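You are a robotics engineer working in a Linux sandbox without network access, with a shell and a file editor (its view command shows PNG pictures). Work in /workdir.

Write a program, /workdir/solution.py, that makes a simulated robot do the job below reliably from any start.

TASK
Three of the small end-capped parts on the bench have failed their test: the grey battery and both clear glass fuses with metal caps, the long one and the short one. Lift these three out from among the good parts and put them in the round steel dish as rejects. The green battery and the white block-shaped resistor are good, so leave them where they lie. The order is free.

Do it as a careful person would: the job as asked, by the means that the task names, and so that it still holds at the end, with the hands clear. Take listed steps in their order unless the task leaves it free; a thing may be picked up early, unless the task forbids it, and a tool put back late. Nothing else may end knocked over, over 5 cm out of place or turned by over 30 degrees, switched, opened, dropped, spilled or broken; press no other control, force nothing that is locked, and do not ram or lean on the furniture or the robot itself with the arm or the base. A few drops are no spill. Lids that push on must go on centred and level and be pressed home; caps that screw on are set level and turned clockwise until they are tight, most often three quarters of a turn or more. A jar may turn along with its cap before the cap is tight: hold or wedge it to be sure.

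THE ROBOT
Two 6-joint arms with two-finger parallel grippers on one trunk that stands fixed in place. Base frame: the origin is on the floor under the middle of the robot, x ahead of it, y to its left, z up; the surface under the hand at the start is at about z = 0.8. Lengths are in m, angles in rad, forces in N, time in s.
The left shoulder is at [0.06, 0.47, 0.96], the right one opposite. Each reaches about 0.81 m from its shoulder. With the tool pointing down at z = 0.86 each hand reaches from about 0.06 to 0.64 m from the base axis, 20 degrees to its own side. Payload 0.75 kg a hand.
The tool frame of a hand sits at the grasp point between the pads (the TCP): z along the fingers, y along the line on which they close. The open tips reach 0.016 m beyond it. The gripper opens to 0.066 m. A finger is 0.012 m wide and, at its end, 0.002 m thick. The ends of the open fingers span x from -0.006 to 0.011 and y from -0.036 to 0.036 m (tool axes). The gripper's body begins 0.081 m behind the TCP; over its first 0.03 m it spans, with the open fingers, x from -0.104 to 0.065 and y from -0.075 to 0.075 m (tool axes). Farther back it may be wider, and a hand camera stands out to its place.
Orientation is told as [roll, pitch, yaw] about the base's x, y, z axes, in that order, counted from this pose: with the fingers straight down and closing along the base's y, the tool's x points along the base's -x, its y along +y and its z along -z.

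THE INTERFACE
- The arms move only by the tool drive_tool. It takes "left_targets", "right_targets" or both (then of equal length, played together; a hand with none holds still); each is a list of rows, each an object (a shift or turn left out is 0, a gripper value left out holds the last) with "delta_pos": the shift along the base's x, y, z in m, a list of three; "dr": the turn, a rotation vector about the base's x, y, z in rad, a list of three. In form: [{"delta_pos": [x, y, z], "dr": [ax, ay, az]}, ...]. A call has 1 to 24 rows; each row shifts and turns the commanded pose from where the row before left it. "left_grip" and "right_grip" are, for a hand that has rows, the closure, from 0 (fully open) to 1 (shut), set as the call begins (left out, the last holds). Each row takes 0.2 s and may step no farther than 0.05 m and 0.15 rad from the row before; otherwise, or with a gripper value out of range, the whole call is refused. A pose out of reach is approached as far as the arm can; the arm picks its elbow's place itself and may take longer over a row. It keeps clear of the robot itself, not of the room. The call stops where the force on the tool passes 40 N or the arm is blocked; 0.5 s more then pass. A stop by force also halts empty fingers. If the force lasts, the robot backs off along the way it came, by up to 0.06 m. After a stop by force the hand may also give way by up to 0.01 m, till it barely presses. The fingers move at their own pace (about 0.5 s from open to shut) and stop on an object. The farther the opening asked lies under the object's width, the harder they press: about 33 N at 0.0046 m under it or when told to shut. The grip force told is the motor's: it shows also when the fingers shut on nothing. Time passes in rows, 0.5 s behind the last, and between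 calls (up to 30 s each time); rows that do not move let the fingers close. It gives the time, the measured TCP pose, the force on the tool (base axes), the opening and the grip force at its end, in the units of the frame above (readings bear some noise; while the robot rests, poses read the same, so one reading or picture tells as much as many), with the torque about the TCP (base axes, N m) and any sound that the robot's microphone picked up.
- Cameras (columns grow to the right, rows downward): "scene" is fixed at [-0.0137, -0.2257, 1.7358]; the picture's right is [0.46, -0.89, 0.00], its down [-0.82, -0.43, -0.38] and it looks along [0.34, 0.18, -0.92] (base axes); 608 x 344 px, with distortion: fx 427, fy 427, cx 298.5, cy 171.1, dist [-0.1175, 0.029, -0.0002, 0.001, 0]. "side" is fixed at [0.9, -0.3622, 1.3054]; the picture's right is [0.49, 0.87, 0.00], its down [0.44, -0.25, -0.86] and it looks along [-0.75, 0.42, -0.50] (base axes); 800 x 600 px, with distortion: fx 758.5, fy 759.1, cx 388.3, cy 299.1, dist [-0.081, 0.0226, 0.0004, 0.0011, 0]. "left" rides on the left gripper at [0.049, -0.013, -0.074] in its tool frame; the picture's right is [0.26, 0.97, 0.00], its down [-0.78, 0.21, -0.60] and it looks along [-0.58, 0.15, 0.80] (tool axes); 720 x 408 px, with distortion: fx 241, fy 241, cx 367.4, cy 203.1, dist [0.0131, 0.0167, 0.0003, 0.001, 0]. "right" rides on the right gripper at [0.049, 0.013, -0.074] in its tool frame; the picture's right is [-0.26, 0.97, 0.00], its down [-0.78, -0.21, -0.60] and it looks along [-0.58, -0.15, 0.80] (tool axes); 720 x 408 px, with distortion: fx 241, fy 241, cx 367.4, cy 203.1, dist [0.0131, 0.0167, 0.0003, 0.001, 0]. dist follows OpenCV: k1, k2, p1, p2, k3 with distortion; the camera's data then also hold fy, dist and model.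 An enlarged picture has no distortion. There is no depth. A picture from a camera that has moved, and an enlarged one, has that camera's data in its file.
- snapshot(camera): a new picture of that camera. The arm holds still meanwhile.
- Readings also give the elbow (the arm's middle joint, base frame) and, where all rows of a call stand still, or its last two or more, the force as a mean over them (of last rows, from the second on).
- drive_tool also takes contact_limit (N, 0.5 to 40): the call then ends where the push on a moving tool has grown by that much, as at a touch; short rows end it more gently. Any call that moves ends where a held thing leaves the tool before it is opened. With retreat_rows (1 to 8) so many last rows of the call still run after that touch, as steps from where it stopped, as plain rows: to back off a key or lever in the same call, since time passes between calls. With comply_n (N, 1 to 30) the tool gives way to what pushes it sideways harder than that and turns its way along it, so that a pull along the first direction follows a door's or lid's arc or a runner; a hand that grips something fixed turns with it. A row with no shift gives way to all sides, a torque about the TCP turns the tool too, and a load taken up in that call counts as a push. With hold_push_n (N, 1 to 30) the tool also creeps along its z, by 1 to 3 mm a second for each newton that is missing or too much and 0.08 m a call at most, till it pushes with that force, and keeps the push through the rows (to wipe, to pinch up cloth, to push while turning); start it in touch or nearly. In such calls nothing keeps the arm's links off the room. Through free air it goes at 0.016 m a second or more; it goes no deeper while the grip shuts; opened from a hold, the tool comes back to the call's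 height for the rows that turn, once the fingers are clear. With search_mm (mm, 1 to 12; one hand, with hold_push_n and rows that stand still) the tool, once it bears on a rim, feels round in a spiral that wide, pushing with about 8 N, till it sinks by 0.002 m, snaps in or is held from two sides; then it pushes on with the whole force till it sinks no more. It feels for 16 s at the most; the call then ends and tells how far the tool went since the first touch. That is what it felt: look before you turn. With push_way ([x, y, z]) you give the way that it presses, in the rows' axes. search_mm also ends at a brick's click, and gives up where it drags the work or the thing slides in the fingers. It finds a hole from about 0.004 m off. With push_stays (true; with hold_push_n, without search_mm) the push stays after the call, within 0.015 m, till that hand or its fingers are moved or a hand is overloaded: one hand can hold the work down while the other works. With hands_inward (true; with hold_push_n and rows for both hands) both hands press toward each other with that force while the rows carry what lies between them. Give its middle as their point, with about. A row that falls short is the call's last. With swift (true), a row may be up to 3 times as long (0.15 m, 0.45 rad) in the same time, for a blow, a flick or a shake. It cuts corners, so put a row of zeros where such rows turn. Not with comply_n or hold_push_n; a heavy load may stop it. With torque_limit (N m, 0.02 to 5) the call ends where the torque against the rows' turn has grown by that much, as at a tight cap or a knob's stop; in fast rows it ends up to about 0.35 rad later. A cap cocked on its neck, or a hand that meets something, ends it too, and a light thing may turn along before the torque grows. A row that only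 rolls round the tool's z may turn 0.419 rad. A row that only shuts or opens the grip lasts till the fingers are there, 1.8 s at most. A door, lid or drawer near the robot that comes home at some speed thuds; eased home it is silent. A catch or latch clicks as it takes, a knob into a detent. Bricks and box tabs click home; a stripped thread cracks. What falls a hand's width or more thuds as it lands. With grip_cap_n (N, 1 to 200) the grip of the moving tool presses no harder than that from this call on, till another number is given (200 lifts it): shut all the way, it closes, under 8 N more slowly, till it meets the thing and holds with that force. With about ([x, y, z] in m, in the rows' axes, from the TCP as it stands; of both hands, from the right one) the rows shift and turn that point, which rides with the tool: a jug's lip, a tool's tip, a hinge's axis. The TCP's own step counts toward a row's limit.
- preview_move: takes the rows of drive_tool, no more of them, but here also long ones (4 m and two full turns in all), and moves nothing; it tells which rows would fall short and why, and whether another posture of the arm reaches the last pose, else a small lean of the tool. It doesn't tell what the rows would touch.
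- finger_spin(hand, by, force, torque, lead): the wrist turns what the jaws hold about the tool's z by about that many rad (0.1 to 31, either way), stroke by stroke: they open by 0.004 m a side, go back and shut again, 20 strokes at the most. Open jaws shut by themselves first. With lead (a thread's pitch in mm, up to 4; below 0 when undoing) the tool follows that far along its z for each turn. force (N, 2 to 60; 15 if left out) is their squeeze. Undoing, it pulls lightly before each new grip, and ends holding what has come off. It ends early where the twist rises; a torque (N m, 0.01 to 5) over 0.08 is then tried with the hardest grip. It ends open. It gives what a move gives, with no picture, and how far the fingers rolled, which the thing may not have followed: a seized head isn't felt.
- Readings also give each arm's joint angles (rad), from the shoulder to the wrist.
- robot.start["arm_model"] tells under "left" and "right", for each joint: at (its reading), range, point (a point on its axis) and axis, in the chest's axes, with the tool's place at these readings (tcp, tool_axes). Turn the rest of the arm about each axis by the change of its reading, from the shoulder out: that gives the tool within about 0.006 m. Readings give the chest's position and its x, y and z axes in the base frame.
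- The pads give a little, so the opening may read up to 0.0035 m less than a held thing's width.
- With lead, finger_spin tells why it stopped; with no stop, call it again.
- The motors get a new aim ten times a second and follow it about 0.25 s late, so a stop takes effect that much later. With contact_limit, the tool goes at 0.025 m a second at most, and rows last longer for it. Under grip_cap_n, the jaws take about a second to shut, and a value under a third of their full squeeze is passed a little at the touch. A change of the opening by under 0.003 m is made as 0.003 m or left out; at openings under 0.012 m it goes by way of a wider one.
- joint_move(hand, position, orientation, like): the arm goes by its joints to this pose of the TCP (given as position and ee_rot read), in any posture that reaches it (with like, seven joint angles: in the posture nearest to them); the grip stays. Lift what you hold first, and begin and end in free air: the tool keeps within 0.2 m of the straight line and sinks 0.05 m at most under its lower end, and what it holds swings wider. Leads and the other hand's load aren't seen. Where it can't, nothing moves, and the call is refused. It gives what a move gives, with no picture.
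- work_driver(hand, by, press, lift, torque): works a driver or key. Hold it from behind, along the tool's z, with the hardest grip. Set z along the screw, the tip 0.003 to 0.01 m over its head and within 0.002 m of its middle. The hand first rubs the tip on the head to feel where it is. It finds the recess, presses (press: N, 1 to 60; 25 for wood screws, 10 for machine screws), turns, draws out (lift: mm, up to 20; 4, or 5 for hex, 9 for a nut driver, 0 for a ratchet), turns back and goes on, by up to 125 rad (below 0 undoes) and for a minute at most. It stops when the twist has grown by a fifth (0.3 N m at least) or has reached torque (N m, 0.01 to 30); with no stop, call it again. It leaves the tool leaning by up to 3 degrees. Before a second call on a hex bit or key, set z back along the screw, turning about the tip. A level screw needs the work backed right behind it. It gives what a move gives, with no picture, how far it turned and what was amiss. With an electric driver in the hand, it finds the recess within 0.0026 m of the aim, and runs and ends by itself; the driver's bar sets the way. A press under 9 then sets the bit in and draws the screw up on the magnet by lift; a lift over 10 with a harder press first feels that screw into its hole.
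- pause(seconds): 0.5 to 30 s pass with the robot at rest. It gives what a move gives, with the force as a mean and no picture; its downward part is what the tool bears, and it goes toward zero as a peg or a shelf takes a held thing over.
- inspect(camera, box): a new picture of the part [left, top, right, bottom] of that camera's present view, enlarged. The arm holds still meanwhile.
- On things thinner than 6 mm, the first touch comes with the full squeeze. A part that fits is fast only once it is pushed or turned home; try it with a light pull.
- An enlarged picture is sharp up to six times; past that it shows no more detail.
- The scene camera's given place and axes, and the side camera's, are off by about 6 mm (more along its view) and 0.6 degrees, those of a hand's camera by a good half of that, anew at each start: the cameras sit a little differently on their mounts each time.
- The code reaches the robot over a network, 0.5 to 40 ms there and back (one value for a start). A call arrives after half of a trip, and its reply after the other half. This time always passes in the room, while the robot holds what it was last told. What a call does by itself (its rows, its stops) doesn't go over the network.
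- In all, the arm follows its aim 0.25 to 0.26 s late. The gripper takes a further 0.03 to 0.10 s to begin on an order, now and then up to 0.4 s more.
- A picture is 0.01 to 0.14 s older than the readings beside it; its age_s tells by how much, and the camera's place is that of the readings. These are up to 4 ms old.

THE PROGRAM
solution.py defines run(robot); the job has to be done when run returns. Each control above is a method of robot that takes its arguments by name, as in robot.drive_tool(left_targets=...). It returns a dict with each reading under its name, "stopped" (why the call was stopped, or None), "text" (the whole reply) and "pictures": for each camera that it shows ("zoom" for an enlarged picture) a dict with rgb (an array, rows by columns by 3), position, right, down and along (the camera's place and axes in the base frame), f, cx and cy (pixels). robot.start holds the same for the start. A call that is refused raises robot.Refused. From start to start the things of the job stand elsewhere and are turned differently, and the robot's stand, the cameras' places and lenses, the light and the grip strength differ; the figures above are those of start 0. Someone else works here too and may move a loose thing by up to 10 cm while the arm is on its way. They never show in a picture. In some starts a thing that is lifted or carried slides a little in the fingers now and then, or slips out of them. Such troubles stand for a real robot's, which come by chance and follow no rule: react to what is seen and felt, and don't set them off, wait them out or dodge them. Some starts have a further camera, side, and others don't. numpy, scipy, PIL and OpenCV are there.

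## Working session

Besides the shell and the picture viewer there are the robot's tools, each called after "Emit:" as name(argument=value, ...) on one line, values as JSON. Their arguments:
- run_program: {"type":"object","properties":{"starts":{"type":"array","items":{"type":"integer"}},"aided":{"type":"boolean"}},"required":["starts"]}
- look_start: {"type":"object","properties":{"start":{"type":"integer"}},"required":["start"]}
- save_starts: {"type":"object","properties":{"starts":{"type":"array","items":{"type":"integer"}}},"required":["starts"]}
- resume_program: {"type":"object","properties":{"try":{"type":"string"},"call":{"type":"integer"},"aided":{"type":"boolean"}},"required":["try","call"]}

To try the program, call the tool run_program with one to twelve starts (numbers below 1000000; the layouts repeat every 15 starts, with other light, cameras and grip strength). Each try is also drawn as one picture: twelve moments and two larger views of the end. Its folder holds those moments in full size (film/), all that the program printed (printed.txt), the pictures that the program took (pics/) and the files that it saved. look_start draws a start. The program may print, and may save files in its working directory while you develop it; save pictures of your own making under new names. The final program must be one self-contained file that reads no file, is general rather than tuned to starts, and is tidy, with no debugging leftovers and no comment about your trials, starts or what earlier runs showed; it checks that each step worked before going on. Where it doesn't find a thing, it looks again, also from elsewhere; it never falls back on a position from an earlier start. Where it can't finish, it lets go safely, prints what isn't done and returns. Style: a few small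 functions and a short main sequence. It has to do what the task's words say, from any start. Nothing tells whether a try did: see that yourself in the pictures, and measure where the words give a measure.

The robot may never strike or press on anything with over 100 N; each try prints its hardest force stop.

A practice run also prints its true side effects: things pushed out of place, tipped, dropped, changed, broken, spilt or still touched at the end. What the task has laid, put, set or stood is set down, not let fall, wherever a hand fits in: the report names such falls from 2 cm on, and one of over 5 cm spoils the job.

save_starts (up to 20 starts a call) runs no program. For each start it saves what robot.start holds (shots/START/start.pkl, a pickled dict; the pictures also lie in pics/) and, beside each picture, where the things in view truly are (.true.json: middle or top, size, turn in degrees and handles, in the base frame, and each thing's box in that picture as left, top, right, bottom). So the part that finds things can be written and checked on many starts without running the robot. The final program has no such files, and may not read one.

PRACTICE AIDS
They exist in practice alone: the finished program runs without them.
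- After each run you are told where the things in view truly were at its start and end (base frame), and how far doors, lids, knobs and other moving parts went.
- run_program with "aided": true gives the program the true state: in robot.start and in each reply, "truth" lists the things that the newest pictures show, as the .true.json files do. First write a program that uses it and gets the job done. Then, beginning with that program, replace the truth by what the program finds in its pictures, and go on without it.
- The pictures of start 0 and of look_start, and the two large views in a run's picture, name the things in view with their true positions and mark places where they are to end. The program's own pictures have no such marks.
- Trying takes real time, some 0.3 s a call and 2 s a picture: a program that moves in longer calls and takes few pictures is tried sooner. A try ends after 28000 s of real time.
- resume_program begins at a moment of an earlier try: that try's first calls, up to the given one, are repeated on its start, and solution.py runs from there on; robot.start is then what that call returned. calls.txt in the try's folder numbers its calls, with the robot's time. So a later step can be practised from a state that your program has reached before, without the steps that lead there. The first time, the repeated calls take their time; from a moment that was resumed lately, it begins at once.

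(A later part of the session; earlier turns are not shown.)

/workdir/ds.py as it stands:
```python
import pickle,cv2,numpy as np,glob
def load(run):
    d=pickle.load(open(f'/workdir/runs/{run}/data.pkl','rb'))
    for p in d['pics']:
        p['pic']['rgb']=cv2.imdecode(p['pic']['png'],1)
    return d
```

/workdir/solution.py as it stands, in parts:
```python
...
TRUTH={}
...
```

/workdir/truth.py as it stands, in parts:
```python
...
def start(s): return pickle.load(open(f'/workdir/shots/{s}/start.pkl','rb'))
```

View /workdir/v/m.png

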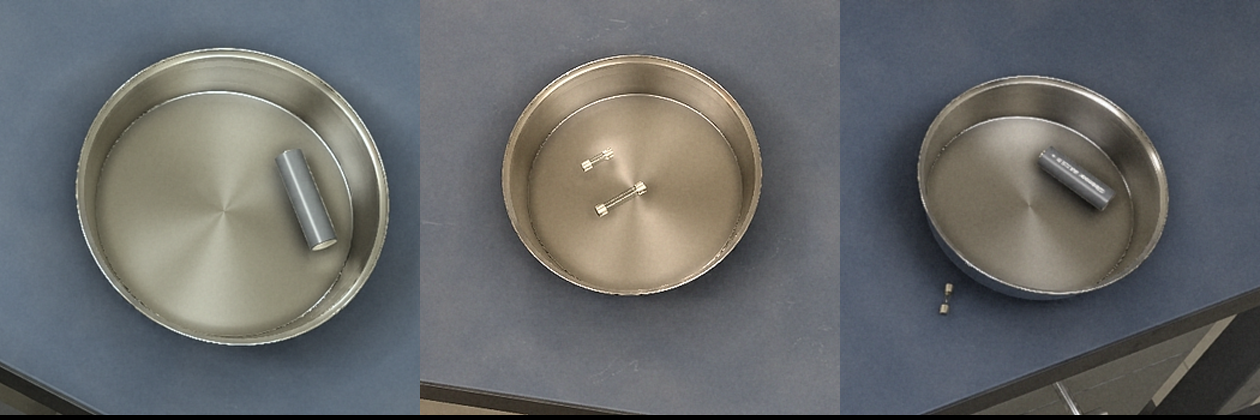

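```bash
cd /workdir; cat > src/a_head.py <<'E'
"""Put the grey battery and the two glass fuses into the steel dish.

The fixed camera finds the parts and the dish on the blue mat. A hand's camera then guides the
fingertips round one part at a time; the part is gripped, carried over and set down on the dish's floor.
"""
from collections import namedtuple

import cv2
import numpy as np
from scipy.spatial.transform import Rotation

Part = namedtuple("Part", "name length width cap")      # cap: length of a fuse's metal end
Sight = namedtuple("Sight", "xy yaw score")

REJECTS = (Part("grey battery", 0.050, 0.014, 0.0),
           Part("long fuse", 0.032, 0.006, 0.006),
           Part("short fuse", 0.020, 0.005, 0.005))

BENCH_Z = 0.800
BENCH_AREA = np.array([[0.14, -0.60], [0.66, 0.60]])
DISH_FLOOR_Z, DISH_FLOOR_RADIUS = 0.814, 0.054
DISH_RIM_Z, DISH_RIM_RADIUS = 0.842, 0.074
CARRY_Z = DISH_RIM_Z + 0.018

CELL = 0.0008                           # pixel size of the top views
PART_SCORE, DISH_SCORE = 0.35, 0.2      # weakest matches that count as found

TOOL_DOWN = np.diag([-1.0, 1.0, -1.0])
FINGERTIP = np.array([0.004, 0.0, 0.016])   # midway between the fingers' ends, in the tool frame
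MAX_OPENING, GRIP_FORCE = 0.066, 18
UPRIGHT_REACH, HAND_LENGTH, MAX_LEAN = 0.572, 0.216, np.radians(25)
MAX_ROUNDS = 14


class Mishap(Exception):
    """A step did not work; the next round starts from a fresh look at the bench."""
E
cat > src/b_see.py <<'E'


# ---------------------------------------------------------------- pictures

def camera_axes(picture):
    return np.array([picture["right"], picture["down"], picture["along"]])


def project(picture, points):
    """Pixel positions of points given in the base frame."""
    local = (np.asarray(points, float) - picture["position"]) @ camera_axes(picture).T
    depth = np.maximum(local[..., 2], 1e-3)
    x, y = local[..., 0] / depth, local[..., 1] / depth
    k1, k2 = picture.get("dist", (0, 0))[:2]
    r2 = np.minimum(x * x + y * y, 4.0)
    gain = 1 + r2 * (k1 + r2 * k2)
    return np.stack([picture["cx"] + picture["f"] * gain * x,
                     picture["cy"] + picture.get("fy", picture["f"]) * gain * y], -1).astype(np.float32)


def grid(area, step, z):
    """Points at height z over an area given by two corners; rows run along x, columns along y."""
    xs, ys = (np.arange(low, high, step) for low, high in zip(*area))
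    return np.stack(np.broadcast_arrays(xs[:, None], ys[None], z), -1)


def around(xy, radius):
    return np.array([xy - radius, xy + radius])


def snapshot(robot, camera):
    return robot.snapshot(camera=camera)["pictures"][camera]


def enlarged(robot, camera, box):
    return robot.inspect(camera=camera, box=[int(edge) for edge in box])["pictures"]["zoom"]


def close_ups(robot, camera, area, tiles):
    """Enlarged pictures of those of the view's tiles by tiles pieces that show some of the area."""
    whole = snapshot(robot, camera)
    size = np.array(whole["rgb"].shape[1::-1])
    uv = project(whole, grid(area, 0.02, BENCH_Z)).reshape(-1, 2)
    pictures = []
    for tile in np.ndindex(tiles, tiles):
        low = np.maximum(size * tile / tiles - 4, 0)
        high = np.minimum(size * np.add(tile, 1) / tiles + 4, size)
        if ((uv > low) & (uv < high)).all(1).any():
            pictures.append(enlarged(robot, camera, [*low, *high]))
    return pictures


def ramp(values, zero, one):
    return np.clip((values - zero) / (one - zero), 0, 1).astype(np.float32)


def hollows(values, width):
    """Depth of all hollows narrower than the width."""
    size = int(width / CELL) | 1
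    return cv2.morphologyEx(values, cv2.MORPH_BLACKHAT, cv2.getStructuringElement(cv2.MORPH_ELLIPSE, (size, size)))


def colour_layers(picture):
    """Per pixel: blueness, brightness against the picture's mat, and tint towards green or red."""
    logs = np.log(cv2.GaussianBlur(picture["rgb"].astype(np.float32), (0, 0), 0.8) + 8)
    red, green, blue = logs.transpose(2, 0, 1)
    blueness, tint = blue - red, green - (red + blue) / 2
    muted = (green > np.log(55)) & (abs(tint) < 0.08) & (blueness < 0.6)
    level = np.log(120)
    if muted.mean() > 0.02:
        level = np.median(green[muted & (blueness >= np.percentile(blueness[muted], 70) - 0.04)])
    return np.dstack([blueness, green - level, tint]).astype(np.float32)


class TopView:
    """Pictures laid out on a level plane, with each cell judged by its colour."""

    def __init__(self, pictures, area, z):
        points = grid(area, CELL, z)
        self.xy = points[..., :2]
        layers = np.zeros(points.shape, np.float32)
        inset = np.zeros(points.shape[:2], np.float32)
        for picture in pictures:
            uv = project(picture, points)
            margin = np.minimum(uv, np.array(picture["rgb"].shape[1::-1]) - 1 - uv).min(-1)
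            take = margin > inset
            layers[take] = cv2.remap(colour_layers(picture), uv, None, cv2.INTER_LINEAR)[take]
            inset[take] = margin[take]
        self.blueness, self.light, tint = cv2.split(layers)
        self.lit = (inset > 0) * ramp(self.light, -0.7, -0.45)       # 0 on the robot's black fingers
        self.plain = ramp(abs(tint), 0.18, 0.1)                      # neither green nor red
        muted = self.blueness[(self.lit * self.plain > 0.9) & (self.blueness < 0.6)]
        level = np.percentile(muted, 70) if muted.size else 0.2
        self.mat = (self.lit * self.plain * ramp(abs(self.blueness - level), 0.16, 0.1)
                    * ramp(self.light, 0.65, 0.45))

    def best(self, scores):
        """Cell of the highest score."""
        return np.unravel_index(cv2.GaussianBlur(scores, (0, 0), 1.0).argmax(), scores.shape)


def sampler(layer, blur):
    """Function giving, for all cells at once, the layer's values at some offsets turned by a yaw."""
    pad = int(0.09 / CELL)
    padded = np.pad(cv2.GaussianBlur(layer.astype(np.float32), (0, 0), blur / CELL), pad)

    def sample(offsets, yaw=0.0):
        turn = np.array([[np.cos(yaw), np.sin(yaw)], [-np.sin(yaw), np.cos(yaw)]])
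        corners = pad + np.rint(np.array(offsets) @ turn / CELL).astype(int)
        return np.array([padded[i:i + layer.shape[0], j:j + layer.shape[1]] for i, j in corners])
    return sample


# ---------------------------------------------------------------- finding things

def match_part(view, part, likeness, clutter):
    """Best place and yaw where the part's body is like it and the ring around it is free; 1 is perfect."""
    end, side = part.length / 2, part.width / 2
    if part.cap:
        body = [(sign * (end - part.cap / 2), 0) for sign in (-1, 1)]
    else:
        body = [(x, y) for x in np.linspace(0.003 - end, end - 0.003, 4) for y in (0.003 - side, side - 0.003)]
    ring = [(x, sign * (side + 0.004)) for x in (0.003 - end, 0, end - 0.003) for sign in (-1, 1)]
    ring += [(sign * (end + 0.004), y) for y in (-side / 2, side / 2) for sign in (-1, 1)]
    inside, outside = sampler(likeness, 0.0013), sampler(np.maximum(likeness, clutter), 0.0013)
    yaws = np.radians(np.arange(0, 180, 6))
    scores = []
    for yaw in yaws:
        values = inside(body, yaw)
        score = 0.7 * values.min(0) + 0.3 * values.mean(0) - 1.5 * outside(ring, yaw).mean(0)
        if part.cap:
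            score -= np.maximum(inside([(0, 0)])[0] - 0.7 * values.mean(0), 0)      # clear glass between the caps
        scores.append(score)
    scores = np.array(scores)
    row, column = view.best(scores.max(0))
    return Sight(view.xy[row, column], yaws[scores[:, row, column].argmax()], scores[:, row, column].max())


def find_part(view, part):
    """Best match on the mat: things show as patches less blue than the mat around them."""
    contrast = hollows(view.blueness, part.width + 0.012)
    shine = hollows(-view.light, 0.005 + part.cap)
    if part.cap:
        likeness = ramp(contrast + 0.25 * shine, 0.08, 0.32) * ramp(view.light, -0.5, -0.2)
    else:
        likeness = ramp(contrast + 0.1 * shine, 0.035, 0.1) * ramp(view.light - shine, 0.6, 0.45)
    return match_part(view, part, likeness * view.lit * view.plain, view.lit - view.mat)


def find_dish(view):
    """Circle with steel just inside it and mat just outside; the score is the share of the rim seen."""
    blueness, seen = sampler(view.blueness, 0.0015), sampler(view.lit * view.plain, 0.0015)
    mat = sampler(view.mat, 0.0015)
    probes = [(DISH_RIM_RADIUS + gap, 0) for gap in (0.004, -0.004, -0.025)]
    angles = np.linspace(0, 2 * np.pi, 60, endpoint=False)
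    scores = np.zeros(view.mat.shape, np.float32)
    for angle in angles:
        outer, inner, deep = blueness(probes, angle)
        on_mat, _, also_mat = mat(probes, angle)
        scores += ramp(outer - inner, 0.03, 0.15) * seen(probes[:2], angle).min(0) * (1 - also_mat) / len(angles)
    cell = view.best(scores)
    return Sight(view.xy[cell], 0.0, scores[cell])


def find_fingertips(picture, tip, axes, opening):
    """Where a hand's picture shows the point midway between its fingertips, near the read one."""
    light = colour_layers(picture)[..., 1]
    places = grid(around(np.zeros(2), 0.009), 0.0003, 0.0)

    def brightness(x, y):
        uv = project(picture, tip + (places + (x, y, 0)) @ axes.T)
        return np.minimum(cv2.remap(light, uv, None, cv2.INTER_LINEAR), -0.2)

    scores = 0
    for side in (-1, 1):
        face = side * opening / 2
        for x in (-0.004, 0, 0.004):
            scores += brightness(x, face - side * 0.0006) - brightness(x, face + side * 0.0006)
        for y in (0.0006, 0.0014):
            scores += brightness(0.0056, face + side * y) - brightness(0.0044, face + side * y)
    return tip + axes @ places[np.unravel_index(scores.argmax(), scores.shape)]
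E
cat src/a_head.py src/b_see.py > see.py
cat > t1.py <<'E'
from ds import *; from see import *; import time,sys,copy
N={'grey battery':'grey penlight cell','long fuse':'long glass fuse','short fuse':'short glass fuse'}
def dy(a,b): return (np.degrees(a)-b+90)%180-90
for run in ['003_start0','003_start1','003_start3','003_start6']:
    d=load(run); P=[p for p in d['pics'] if p['tag']=='tile']; T=P[-1]['truth']
    t0=time.time(); v=TopView([p['pic'] for p in P],BENCH_AREA,0.805); t1=time.time()
    for part in REJECTS:
        s=find_part(v,part); t=T[N[part.name]]
        v2=copy.copy(v); m=np.linalg.norm(v.xy-s.xy,axis=-1)<part.length/2+0.005
        v2.plain=v.plain*~m; s2=find_part(v2,part)
        print(run,part.name,np.round((s.xy-t['centre'][:2])*1e3,1),round(dy(s.yaw,t['yaw']),1),'%.2f'%s.score,'second',s2.xy.round(3),'%.2f'%s2.score)
    t2=time.time()
    v=TopView([p['pic'] for p in P],BENCH_AREA,DISH_RIM_Z); s=find_dish(v)
    print('  dish',np.round((s.xy-T['steel parts dish']['centre'][:2])*1e3,1),'%.2f'%s.score,'time',round(t1-t0,1),round(t2-t1,1),round(time.time()-t2,1))
    for part in REJECTS:
        o=[]
        for p in d['pics']:
            if p['tag'].endswith(N[part.name]) and p['tag'].split()[0] in('over','high','lowz','touchz'):
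                t=p['truth'][N[part.name]]; c=np.array(t['centre'][:2]); r=p['reading']; h=p['cam']
                R=Rotation.from_euler('xyz',r[h+'_ee_rot']).as_matrix()@TOOL_DOWN; tip=r[h+'_position']+R@FINGERTIP
                f=find_fingertips(p['pic'],tip,R,r[h+'_opening'])
                v=TopView([p['pic']],[c-0.06,c+0.06],0.8+part.width/2); s=find_part(v,part)
                o.append('%s %.0f %.2f tip%s'%(np.round((s.xy-c)*1e3).astype(int),dy(s.yaw,t['yaw']),s.score,np.round(camera_axes(p['pic'])@(f-p['pic']['position'])*1e3,1)[:2]))
        print('   ',part.name,' | '.join(o))
    o=[]
    for p in d['pics']:
        if p['tag'].split()[0] in ('dish',) and p['reading']:
            c=np.array(p['truth']['steel parts dish']['centre'][:2]); q=np.array(p['reading'][p['cam']+'_position'][:2])
            s=find_dish(TopView([p['pic']],[q-0.2,q+0.2],DISH_RIM_Z))
            o.append('d=%.2f %s %.2f'%(np.linalg.norm(q-c),np.round((s.xy-c)*1e3),s.score))
    print('    dish',' | '.join(o))
E
python3 t1.py
```

```text
003_start0 grey battery [ 4. -5.] -3.0 0.93 second [0.193 0.365] 0.18
003_start0 long fuse [ 2.  -6.6] 0.0 0.95 second [0.568 0.114] 0.33
003_start0 short fuse [ 2.6 -6.8] -1.0 0.93 second [0.588 0.118] 0.49
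  dish [ 2.2 -8.8] 0.98 time 1.2 3.0 1.2
    grey battery [0 6] -3 0.97 tip[  0.6 -18.5] | [-2  6] -3 0.93 tip[  0.8 -18.5] | [-3  6] -3 0.87 tip[  1.1 -18.5] | [-3  6] 3 0.67 tip[  0.8 -18.7]
    long fuse [2 3] 0 0.90 tip[  0.9 -18.6] | [-2  2] 0 0.94 tip[  1.  -18.7] | [-2  3] 0 0.95 tip[  1.3 -18.6] | [-2  3] 0 0.95 tip[  1.  -18.9]
    short fuse [3 1] -1 0.85 tip[  0.9 -18.7] | [1 2] -1 0.87 tip[  0.8 -18.8] | [-1  2] -1 0.89 tip[  0.9 -18.9] | [-1  2] -1 0.92 tip[  0.8 -19.2]
    dish d=0.03 [3. 3.] 0.43 | d=0.19 [-179.  152.] 0.10 | d=0.20 [219. 323.] 0.10
003_start1 grey battery [11.2  2. ] 3.0 0.90 second [0.51  0.415] 0.45
003_start1 long fuse [9.8 1. ] -2.0 0.95 second [0.646 0.171] 0.58
003_start1 short fuse [9.  0.4] 1.0 0.89 second [0.652 0.17 ] 0.39
  dish [11.4  4. ] 0.95 time 0.9 3.1 1.2
    grey battery [-4  0] 3 0.96 tip[  1.9 -16.4] | [-2  1] 3 0.96 tip[  1.9 -16.5] | [-1  1] 3 0.94 tip[  2.2 -16.8] | [0 1] 3 0.92 tip[  2.1 -16.6]
    long fuse [-2  2] 4 0.91 tip[  2.1 -16.3] | [-1  1] 4 0.95 tip[  2.1 -16.5] | [0 0] 4 0.95 tip[  2.  -16.8] | [ 1 -1] 4 0.91 tip[  2.  -16.8]
    short fuse [-2  1] 1 0.86 tip[  2.  -16.2] | [-2  2] 1 0.92 tip[  1.8 -16.6] | [0 1] 1 0.91 tip[  1.9 -16.4] | [0 0] 1 0.86 tip[  2.1 -17. ]
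    dish d=0.33 [114. 302.] 0.13 | d=0.01 [-2.  4.] 0.41 | d=0.03 [0. 2.] 0.40
003_start3 grey battery [11.6  0.2] 0.0 0.55 second [0.654 0.024] 0.39
003_start3 long fuse [9.8 1.8] -3.0 0.95 second [0.646 0.11 ] 0.66
003_start3 short fuse [9.6 1.8] 1.0 0.93 second [0.652 0.117] 0.55
  dish [ 8.4 -1.8] 0.96 time 1.1 2.9 1.2
    grey battery [-6  6] 0 0.71 tip[ -1. -17.] | [-3  4] 0 0.70 tip[ -1.2 -17.1] | [-2  4] 0 0.59 tip[ -0.9 -17.1] | [2 8] 0 0.62 tip[ -0.9 -17.1]
    long fuse [-5  7] -3 0.96 tip[ -0.9 -17.2] | [-3  4] -3 0.95 tip[ -1.  -17.2] | [-2  2] -3 0.94 tip[ -0.9 -17.4] | [-2  2] -3 0.93 tip[ -1.  -17.4]
    short fuse [-5  7] 1 0.91 tip[ -0.9 -17.2] | [-3  3] -5 0.92 tip[ -1.  -17.2] | [-2  2] -5 0.91 tip[ -1.  -17.1] | [-2  2] -5 0.91 tip[ -0.7 -17.2]
    dish d=0.03 [-0.  7.] 0.36 | d=0.11 [-12.   7.] 0.36 | d=0.15 [-8.  9.] 0.27
003_start6 grey battery [-16.2 -14. ] 3.0 0.94 second [0.352 0.422] 0.27
003_start6 long fuse [-14.8 -12.2] 1.0 0.96 second [0.57  0.159] 0.47
003_start6 short fuse [-14.  -10.4] 0.0 0.91 second [0.578 0.157] 0.53
  dish [-10.   -7.6] 0.76 time 0.9 2.9 1.1
    grey battery [  3 -17] -3 0.93 tip[ -1.  -13.9] | [  3 -13] -3 0.84 tip[ -1.1 -13.9] | [  3 -10] -3 0.80 tip[ -1.3 -14.2] | [  3 -10] -3 0.78 tip[ -1.3 -14. ]
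    long fuse [ -1 -18] -5 0.91 tip[ -1.2 -13.8] | [ -1 -14] 1 0.92 tip[ -1.1 -14. ] | [  0 -11] 1 0.88 tip[ -1.4 -14. ] | [  0 -10] 1 0.78 tip[ -1.2 -14.1]
    short fuse [ 10 -27] 0 0.93 tip[ -1.  -13.9] | [ -1 -14] 0 0.93 tip[ -1. -14.] | [ -1 -11] 0 0.92 tip[ -1.1 -14.2] | [ -1 -11] 0 0.92 tip[ -1.2 -14. ]
    dish d=0.43 [ 82. 291.] 0.17 | d=0.24 [143. 145.] 0.19 | d=0.12 [ -3. -17.] 0.30
```

```bash
cd /workdir; python3 - <<'E'
s=open('src/b_see.py').read()
s=s.replace("likeness * view.lit * view.plain, view.lit - view.mat)","likeness * view.lit * view.plain, 1 - view.mat)")
s=s.replace("np.percentile(muted, 70) if","np.percentile(muted, 80) if")
s=s.replace('''    probes = [(DISH_RIM_RADIUS + gap, 0) for gap in (0.004, -0.004, -0.025)]
''','''    edge = [(DISH_RIM_RADIUS + 0.004, 0), (DISH_RIM_RADIUS - 0.004, 0)]
''')
s=s.replace('''        outer, inner, deep = blueness(probes, angle)
        on_mat, _, also_mat = mat(probes, angle)
        scores += ramp(outer - inner, 0.03, 0.15) * seen(probes[:2], angle).min(0) * (1 - also_mat) / len(angles)
''','''        outer, inner = blueness(edge, angle)
        rim = ramp(outer - inner, 0.03, 0.15) * seen(edge, angle).min(0)
        scores += (rim - 0.5 * mat([(DISH_FLOOR_RADIUS, 0)], angle)[0]) / len(angles)
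''')
s+='''

def dish_contents(robot, dish):
    """Top view of the dish, and the cells of its smooth floor on which something lies."""
    whole = snapshot(robot, "scene")
    uv = project(whole, grid(around(dish, 0.085), 0.02, DISH_FLOOR_Z)).reshape(-1, 2)
    size = whole["rgb"].shape[1::-1]
    picture = enlarged(robot, "scene", [*np.clip(uv.min(0), 0, size), *np.clip(uv.max(0), 0, size)])
    view = TopView([picture], around(dish, 0.07), DISH_FLOOR_Z + 0.004)
    detail = abs(view.light - cv2.GaussianBlur(view.light, (0, 0), 0.002 / CELL))
    return view, cv2.GaussianBlur(detail, (0, 0), 0.0015 / CELL) > 0.035


def clearance(free):
    """Distance of each cell from the nearest one that is not free."""
    return cv2.distanceTransform(np.pad(free, 1).astype(np.uint8), cv2.DIST_L2, 5)[1:-1, 1:-1] * CELL
'''
open('src/b_see.py','w').write(s)
E
cat > src/c_move.py <<'E'


# ---------------------------------------------------------------- moving

class Arm:
    """One arm, steered by its readings because its soft joints do not stop where they are told."""

    def __init__(self, robot, side):
        self.robot, self.side, self.reading = robot, side, robot.start
        self.shoulder = np.array(robot.start["arm_model"][side]["point"][1][:2])
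        self.tip_in_camera = None

    @property
    def axes(self):
        return Rotation.from_euler("xyz", self.reading[f"{self.side}_ee_rot"]).as_matrix() @ TOOL_DOWN

    @property
    def tip(self):
        return np.array(self.reading[f"{self.side}_position"]) + self.axes @ FINGERTIP

    @property
    def opening(self):
        return self.reading[f"{self.side}_opening"]

    def holds(self, part):
        return max(part.width - 0.005, 0.0015) < self.opening < part.width + 0.004

    def bearing(self, xy):
        return np.arctan2(*(xy - self.shoulder)[::-1])

    def lean(self, xy):
        """How far the tool has to lean outward to reach this place."""
        beyond = np.linalg.norm(xy - self.shoulder, axis=-1) - UPRIGHT_REACH
        return np.arcsin(np.clip(beyond / HAND_LENGTH, 0, 1))

    def axes_at(self, xy, yaw):
        """Tool axes for this place, with the fingers closing across the yaw."""
        bearing = self.bearing(xy)
        yaw = bearing + (yaw - bearing + np.pi / 2) % np.pi - np.pi / 2
        lean = Rotation.from_rotvec(min(self.lean(xy), MAX_LEAN) * np.array([np.sin(bearing), -np.cos(bearing), 0]))
        return (lean * Rotation.from_euler("z", yaw)).as_matrix() @ TOOL_DOWN

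    def drive(self, shift=(0, 0, 0), turn=(0, 0, 0), speed=0.05, **options):
        rows = int(np.clip(np.ceil(max(np.linalg.norm(shift) / (0.2 * speed), np.linalg.norm(turn) / 0.13)), 1, 24))
        row = {"delta_pos": (np.array(shift) / rows).tolist(), "dr": (np.array(turn) / rows).tolist()}
        self.reading = self.robot.drive_tool(**{f"{self.side}_targets": [row] * rows}, **options)
        if self.reading["stopped"]:
            raise Mishap(f"{self.side} arm: {self.reading['stopped']}")

    def open_to(self, opening):
        self.drive(**{f"{self.side}_grip": 1 - opening / MAX_OPENING}, grip_cap_n=GRIP_FORCE)

    def step_to(self, tip, axes, speed):
        shift = np.array(tip) - axes @ FINGERTIP - self.reading[f"{self.side}_position"]
        self.drive(shift, Rotation.from_matrix(axes @ self.axes.T).as_rotvec(), speed)

    def move_to(self, tip, axes, within=0.003, speed=0.05, tries=5):
        for _ in range(tries):
            self.step_to(tip, axes, speed)
            if np.linalg.norm(self.tip - tip) < within:
                return
        if np.linalg.norm(self.tip - tip) > within + 0.015:
            raise Mishap(f"the {self.side} arm does not get to its place")

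    def rise_to(self, z):
        if self.tip[2] < z - 0.004:
            self.move_to([*self.tip[:2], z], self.axes, within=0.005)

    def touch_down(self, xy, axes, surface):
        """Sink in short steps until the fingertips no longer follow; tells whether that is at the surface."""
        pending, step = 0.0, 0.004
        while self.tip[2] > surface - 0.012:
            height = self.tip[2]
            self.step_to([*(xy + self.tip[:2]) / 2, height - step], axes, 0.02)
            sunk = height - self.tip[2]
            pending = pending + step - sunk if sunk < 0.4 * step else 0.0
            if self.tip[2] < surface + 0.008 and pending > 0.006:
                return True
            if pending > 0.032:         # more than the joints' friction can swallow
                break
        return False

    def park(self):
        """Go out to the side, clear of the fixed camera's view."""
        place = [0.3, self.shoulder[1] * 1.3, 1.03]
        if np.linalg.norm(self.tip - place) > 0.05:
            self.rise_to(CARRY_Z + 0.05)
            self.move_to(place, TOOL_DOWN, within=0.04, speed=0.2)

    def find_own_fingertips(self):
        """Learn where the fingertips are for the hand's camera, which sits a little differently each time."""
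        self.open_to(0.03)
        self.drive()
        picture = snapshot(self.robot, self.side)
        seen = find_fingertips(picture, self.tip, self.axes, self.opening)
        self.tip_in_camera = camera_axes(picture) @ (seen - picture["position"])

    def look(self, xy, radius, z):
        """Top view from the hand's camera, shifted so that the fingertips it shows lie where they are read."""
        picture = dict(snapshot(self.robot, self.side))
        picture["position"] = self.tip - self.tip_in_camera @ camera_axes(picture)
        return TopView([picture], around(xy, radius), z)
E
cat > src/d_job.py <<'E'


# ---------------------------------------------------------------- the steps of the job

def sight_from_hand(arm, part, xy, radius):
    sight = find_part(arm.look(xy, radius + part.length / 2, BENCH_Z + part.width / 2), part)
    return sight if sight.score > PART_SCORE else None


def line_up(arm, part, sight):
    """Come down over the part in stages, looking each time, until it lies right under the open fingers."""
    lowest = BENCH_Z + part.width + 0.01
    arm.open_to(MAX_OPENING)
    arm.move_to([*sight.xy, CARRY_Z + 0.05], arm.axes_at(sight.xy, sight.yaw), within=0.03, speed=0.17)
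    for height in (CARRY_Z + 0.015, lowest + 0.02, lowest, lowest, lowest):
        arm.move_to([*sight.xy, height], arm.axes_at(sight.xy, sight.yaw), tries=3)
        sight = sight_from_hand(arm, part, sight.xy, 0.045)
        if sight is None:
            raise Mishap(f"the {part.name} is not where it was seen")
        if arm.opening > part.width + 0.03:
            arm.open_to(part.width + 0.018)
        if height == lowest and np.linalg.norm(sight.xy - arm.tip[:2]) < 0.003:
            break
    if np.linalg.norm(sight.xy - arm.tip[:2]) > 0.006:
        raise Mishap(f"the fingers do not line up with the {part.name}")
    return sight


def pick_up(arm, part, sight):
    """Grip the part with the fingertips resting lightly on the bench, and lift it."""
    sight = line_up(arm, part, sight)
    if not arm.touch_down(sight.xy, arm.axes_at(sight.xy, sight.yaw), BENCH_Z):
        raise Mishap(f"the fingers do not get down beside the {part.name}")
    between = sight_from_hand(arm, part, sight.xy, 0.015)
    if between and np.linalg.norm(between.xy - arm.tip[:2]) > 0.004 + 0.15 * part.length:
        raise Mishap(f"the {part.name} is not between the fingers")
    arm.open_to(0.0)
    arm.drive()
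    if not arm.holds(part):
        arm.open_to(part.width + 0.018)
        raise Mishap(f"the fingers missed the {part.name}")
    arm.rise_to(CARRY_Z)
    return sight


def carry_to(arm, part, xy, yaw):
    height = CARRY_Z + part.length / 2 * np.sin(arm.lean(xy))
    arm.move_to([*xy, height], arm.axes_at(xy, yaw), within=0.005, speed=0.1)
    if not arm.holds(part):
        raise Mishap(f"the {part.name} slipped out")


def set_down(arm, part, xy, yaw, surface):
    """Lower the held part onto the surface, let go and draw the fingers up."""
    axes = arm.axes_at(xy, yaw)
    arm.move_to([*xy, surface + 0.02], axes, tries=2)
    arm.touch_down(xy, axes, surface + part.length / 2 * np.sin(arm.lean(xy)))
    held = arm.holds(part)
    arm.open_to(part.width + 0.012)
    arm.rise_to(CARRY_Z + 0.02)
    if not held:
        raise Mishap(f"the {part.name} slipped out")


def carry_over_dish(arm, part, dish, offset):
    """Bring the part over its spot in the dish, making sure from there that the dish is still in place."""
    for _ in range(5):
        if arm.lean(dish + offset) > MAX_LEAN:
            break
        carry_to(arm, part, dish + offset, arm.bearing(dish))
        sight = find_dish(arm.look(dish, 0.19, DISH_RIM_Z))
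        if sight.score > DISH_SCORE and np.linalg.norm(sight.xy - dish) < 0.01:
            return sight.xy + offset
        if sight.score <= DISH_SCORE:
            sight = find_dish(TopView([snapshot(arm.robot, "scene")], BENCH_AREA, DISH_RIM_Z))
        if sight.score > DISH_SCORE:
            dish = sight.xy
    raise Mishap("the dish is not where it was seen")


def spot_in_dish(robot, arm, part, dish):
    """Offset from the dish's centre of the roomiest place for the part on its floor."""
    view, taken = dish_contents(robot, dish)
    free = ~taken & (np.linalg.norm(view.xy - dish, axis=-1) < DISH_FLOOR_RADIUS)
    along = [(x, 0) for x in np.linspace(-part.length / 2, part.length / 2, 5)]
    room = sampler(clearance(free), 0.001)(along, arm.bearing(dish)).min(0)
    off_centre = np.linalg.norm(view.xy - dish, axis=-1)
    worth = np.minimum(room, 0.022) - 0.02 * arm.lean(view.xy) - 0.05 * off_centre - (off_centre > 0.033)
    return view.xy[view.best(worth.astype(np.float32))] - dish


def relay_spot(bench, giver, taker):
    """Free place on the mat where one hand can leave a part for the other."""
    room = np.minimum(clearance(bench.mat > 0.3), 0.055)
    worth = room - 0.03 * giver.lean(bench.xy) - 0.1 * taker.lean(bench.xy) - 0.02 * abs(bench.xy[..., 1])
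    worth -= np.maximum(giver.lean(bench.xy), taker.lean(bench.xy)) > MAX_LEAN
    return bench.xy[bench.best(worth.astype(np.float32))]


def choose_arms(arms, sight, dish):
    """The arm that picks the part up and the one that puts it in the dish; the same one where it can."""
    def effort(pair):
        picker, placer = pair
        across = abs(np.sin(sight.yaw - picker.bearing(sight.xy)))
        leans = picker.lean(sight.xy), placer.lean(dish)
        return leans[0] * (1 + 4 * across) + 0.5 * leans[1] + 0.6 * (picker is not placer) + 9 * (max(leans) > MAX_LEAN)
    return min(((picker, placer) for picker in arms for placer in arms), key=effort)


def move_part(robot, arms, bench, part, sight, dish):
    """Take the part to the dish, or to the other hand's reach; tells whether it went into the dish."""
    picker, placer = choose_arms(arms, sight, dish)
    offset = spot_in_dish(robot, picker, part, dish)
    origin = pick_up(picker, part, sight)
    try:
        if picker is placer:
            xy = carry_over_dish(picker, part, dish, offset)
            set_down(picker, part, xy, picker.bearing(xy), DISH_FLOOR_Z)
        else:
            xy = relay_spot(bench, picker, placer)
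            carry_to(picker, part, xy, 0.0)
            set_down(picker, part, xy, 0.0, BENCH_Z)
    except Mishap:
        if picker.holds(part):
            picker.rise_to(CARRY_Z)
            carry_to(picker, part, origin.xy, origin.yaw)
            set_down(picker, part, origin.xy, origin.yaw, BENCH_Z)
        raise
    return picker is placer


def survey(robot, arms):
    """With both arms out of the way: the bench, the rejects that lie on it, and the dish."""
    for arm in arms:
        arm.park()
    pictures = close_ups(robot, "scene", BENCH_AREA, 4)
    bench = TopView(pictures, BENCH_AREA, BENCH_Z + 0.005)
    sights = {part: find_part(bench, part) for part in REJECTS}
    dish = find_dish(TopView(pictures, BENCH_AREA, DISH_RIM_Z))
    return bench, {part: sight for part, sight in sights.items() if sight.score > PART_SCORE}, dish.xy


def run(robot):
    arms = [Arm(robot, side) for side in ("left", "right")]
    for arm in arms:
        arm.park()
        arm.find_own_fingertips()
    placed = set()
    for _ in range(MAX_ROUNDS):
        bench, lying, dish = survey(robot, arms)
        todo = [part for part in lying if part not in placed or lying[part].score > 0.7]
        if not todo:
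            break
        part = min(todo, key=lambda part: len(set(choose_arms(arms, lying[part], dish))))
        try:
            if move_part(robot, arms, bench, part, lying[part], dish):
                placed.add(part)
        except Mishap as mishap:
            print(f"Trying again: {mishap}.")
    dish_contents(robot, dish)
    print("placed:", [part.name for part in placed])
E
cat > src/z_dev.py <<'E'


# ---- development logging (not part of the final program)
import pickle as _pk, functools as _ft
_DATA=dict(pics=[],ev=[]); _STACK=[]; _LINES=[]; _T=[0]; _TR={}
def _log(*a): _LINES.append('%6.1f '%_T[0]+' '.join(str(x) for x in a))
class _Spy:
    def __init__(s,r): s._r=r; s.start=r.start; s.Refused=r.Refused; s.n=0
    def __getattr__(s,name):
        f=getattr(s._r,name)
        def g(**k):
            r=f(**k); s.n+=1
            for t in r.get('truth',[]):
                if any(w in t['name'] for w in ['cell','fuse','dish','resistor']):
                    o=_TR.get(t['name'])
                    if o is None or np.linalg.norm(np.subtract(o['centre'],t['centre']))>0.0025: _log('      TRUTH',t['name'],t['centre'],t['yaw'],t.get('tilt')); _TR[t['name']]=t
            if 'time_s' in r: _T[0]=r['time_s']
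            if name=='drive_tool':
                h='left' if 'left_targets' in k else 'right'; rows=k[h+'_targets']
                _log(' #%d'%s.n,'/'.join(_STACK[-2:]),h[0],'d',np.round(np.sum([x['delta_pos'] for x in rows],0)*1e3,1).tolist(),r[h+'_position'],r[h+'_ee_rot'],'F',r[h+'_wrist_force'],'op',r[h+'_opening'],r[h+'_gripper_force'],r['stopped'] or '',' '.join(l for l in r['text'].split('\n') if 'sound' in l or 'heard' in l))
            for c,p in r.get('pictures',{}).items():
                q=dict(p); q['png']=cv2.imencode('.png',q.pop('rgb'))[1]
                _DATA['pics'].append(dict(n=s.n,t=_T[0],tag='/'.join(_STACK),cam=k.get('camera'),zoom=c=='zoom',pic=q,truth=dict(_TR)))
            return r
        return g
def _fmt(x):
    if isinstance(x,Sight): return 'xy %s yaw %.0f score %.2f'%(np.round(x.xy,4).tolist(),np.degrees(x.yaw),x.score)
    if isinstance(x,np.ndarray) and x.size<5: return np.round(x,4).tolist()
    return x if isinstance(x,(bool,np.bool_,str,float,type(None))) else type(x).__name__
def _wrap(f,show):
    @_ft.wraps(f)
    def g(*a,**k):
        _STACK.append(f.__name__)
        try:
            r=f(*a,**k)
            if show:
                part=[x.name for x in a if isinstance(x,Part)]
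                _log('*','/'.join(_STACK[-2:]),*part,_fmt(r),*(['tip',_fmt(a[0].tip)] if a and isinstance(a[0],Arm) else []))
                _DATA['ev'].append(dict(f=f.__name__,stack=list(_STACK),part=part,npic=len(_DATA['pics']),t=_T[0],res=tuple(r) if isinstance(r,Sight) else _fmt(r),area=[a[0].xy[0,0],a[0].xy[-1,-1]] if isinstance(a[0],TopView) else None,tip=a[0].tip if isinstance(a[0],Arm) else None))
            return r
        except Mishap as e:
            if not getattr(e,'seen',0): _log('! MISHAP',e); e.seen=1
            raise
        finally: _STACK.pop()
    return g
for _n,_f in list(globals().items()):
    if type(_f).__name__=='function' and not _n.startswith('_') and _f.__module__==run.__module__ and _n not in ('run','project','grid','around','ramp','hollows','sampler','camera_axes','colour_layers','snapshot','enlarged','match_part','clearance'):
        globals()[_n]=_wrap(_f,_n.startswith(('find_','spot','relay','sight','move_part','in_dish','lies')))
for _n in ('touch_down','park','rise_to','find_own_fingertips','open_to'): setattr(Arm,_n,_wrap(getattr(Arm,_n),_n=='touch_down'))
_run=run
def run(robot):
    try: _run(_Spy(robot))
    finally:
        open('log.txt','w').write('\n'.join(_LINES)+'\n'); _pk.dump(_DATA,open('data.pkl','wb'))
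E
cat > build.sh <<'E'
#!/bin/bash
cd /workdir
cat src/[a-d]_*.py > see.py
if [ "$1" = final ]; then cp see.py solution.py; else cat see.py src/z_dev.py > solution.py; fi
python3 -c "import solution"
E
chmod +x build.sh; ./build.sh; python3 t1.py | grep -E "second|dish"
```

```text
003_start0 grey battery [ 4. -5.] -3.0 0.93 second [0.55  0.174] 0.10
003_start0 long fuse [ 2.  -6.6] 0.0 0.94 second [ 0.659 -0.127] 0.25
003_start0 short fuse [ 2.6 -6.8] -1.0 0.93 second [ 0.659 -0.097] 0.22
  dish [ 2.2 -8.8] 0.98 time 1.2 3.2 1.2
    dish d=0.03 [3. 3.] 0.43 | d=0.19 [-179.  152.] 0.10 | d=0.20 [219. 323.] 0.10
003_start1 grey battery [11.2  2. ] 3.0 0.83 second [0.51  0.415] 0.45
003_start1 long fuse [9.8 1. ] -2.0 0.94 second [0.647 0.171] 0.46
003_start1 short fuse [9.  0.4] 1.0 0.89 second [0.652 0.17 ] 0.36
  dish [11.4  4. ] 0.95 time 0.9 3.0 1.1
    dish d=0.33 [114. 302.] 0.13 | d=0.01 [-2.  4.] 0.42 | d=0.03 [0. 2.] 0.40
003_start3 grey battery [11.6  0.2] 0.0 0.51 second [0.654 0.024] 0.39
003_start3 long fuse [9.8 1.8] -3.0 0.95 second [0.656 0.166] 0.53
003_start3 short fuse [9.6 1.8] 1.0 0.93 second [0.657 0.17 ] 0.62
  dish [ 8.4 -1.8] 0.96 time 1.1 3.0 1.3
    dish d=0.03 [-0.  7.] 0.36 | d=0.11 [-12.   7.] 0.36 | d=0.15 [-8.  9.] 0.27
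003_start6 grey battery [-16.2 -14.8] 3.0 0.89 second [0.352 0.422] 0.26
003_start6 long fuse [-14.8 -12.2] 1.0 0.96 second [0.572 0.158] 0.45
003_start6 short fuse [-14.  -10.4] 0.0 0.91 second [0.578 0.157] 0.50
  dish [-10.   -7.6] 0.76 time 0.9 3.0 1.1
    dish d=0.43 [ 82. 291.] 0.17 | d=0.24 [143. 145.] 0.19 | d=0.12 [ -3. -17.] 0.30
```

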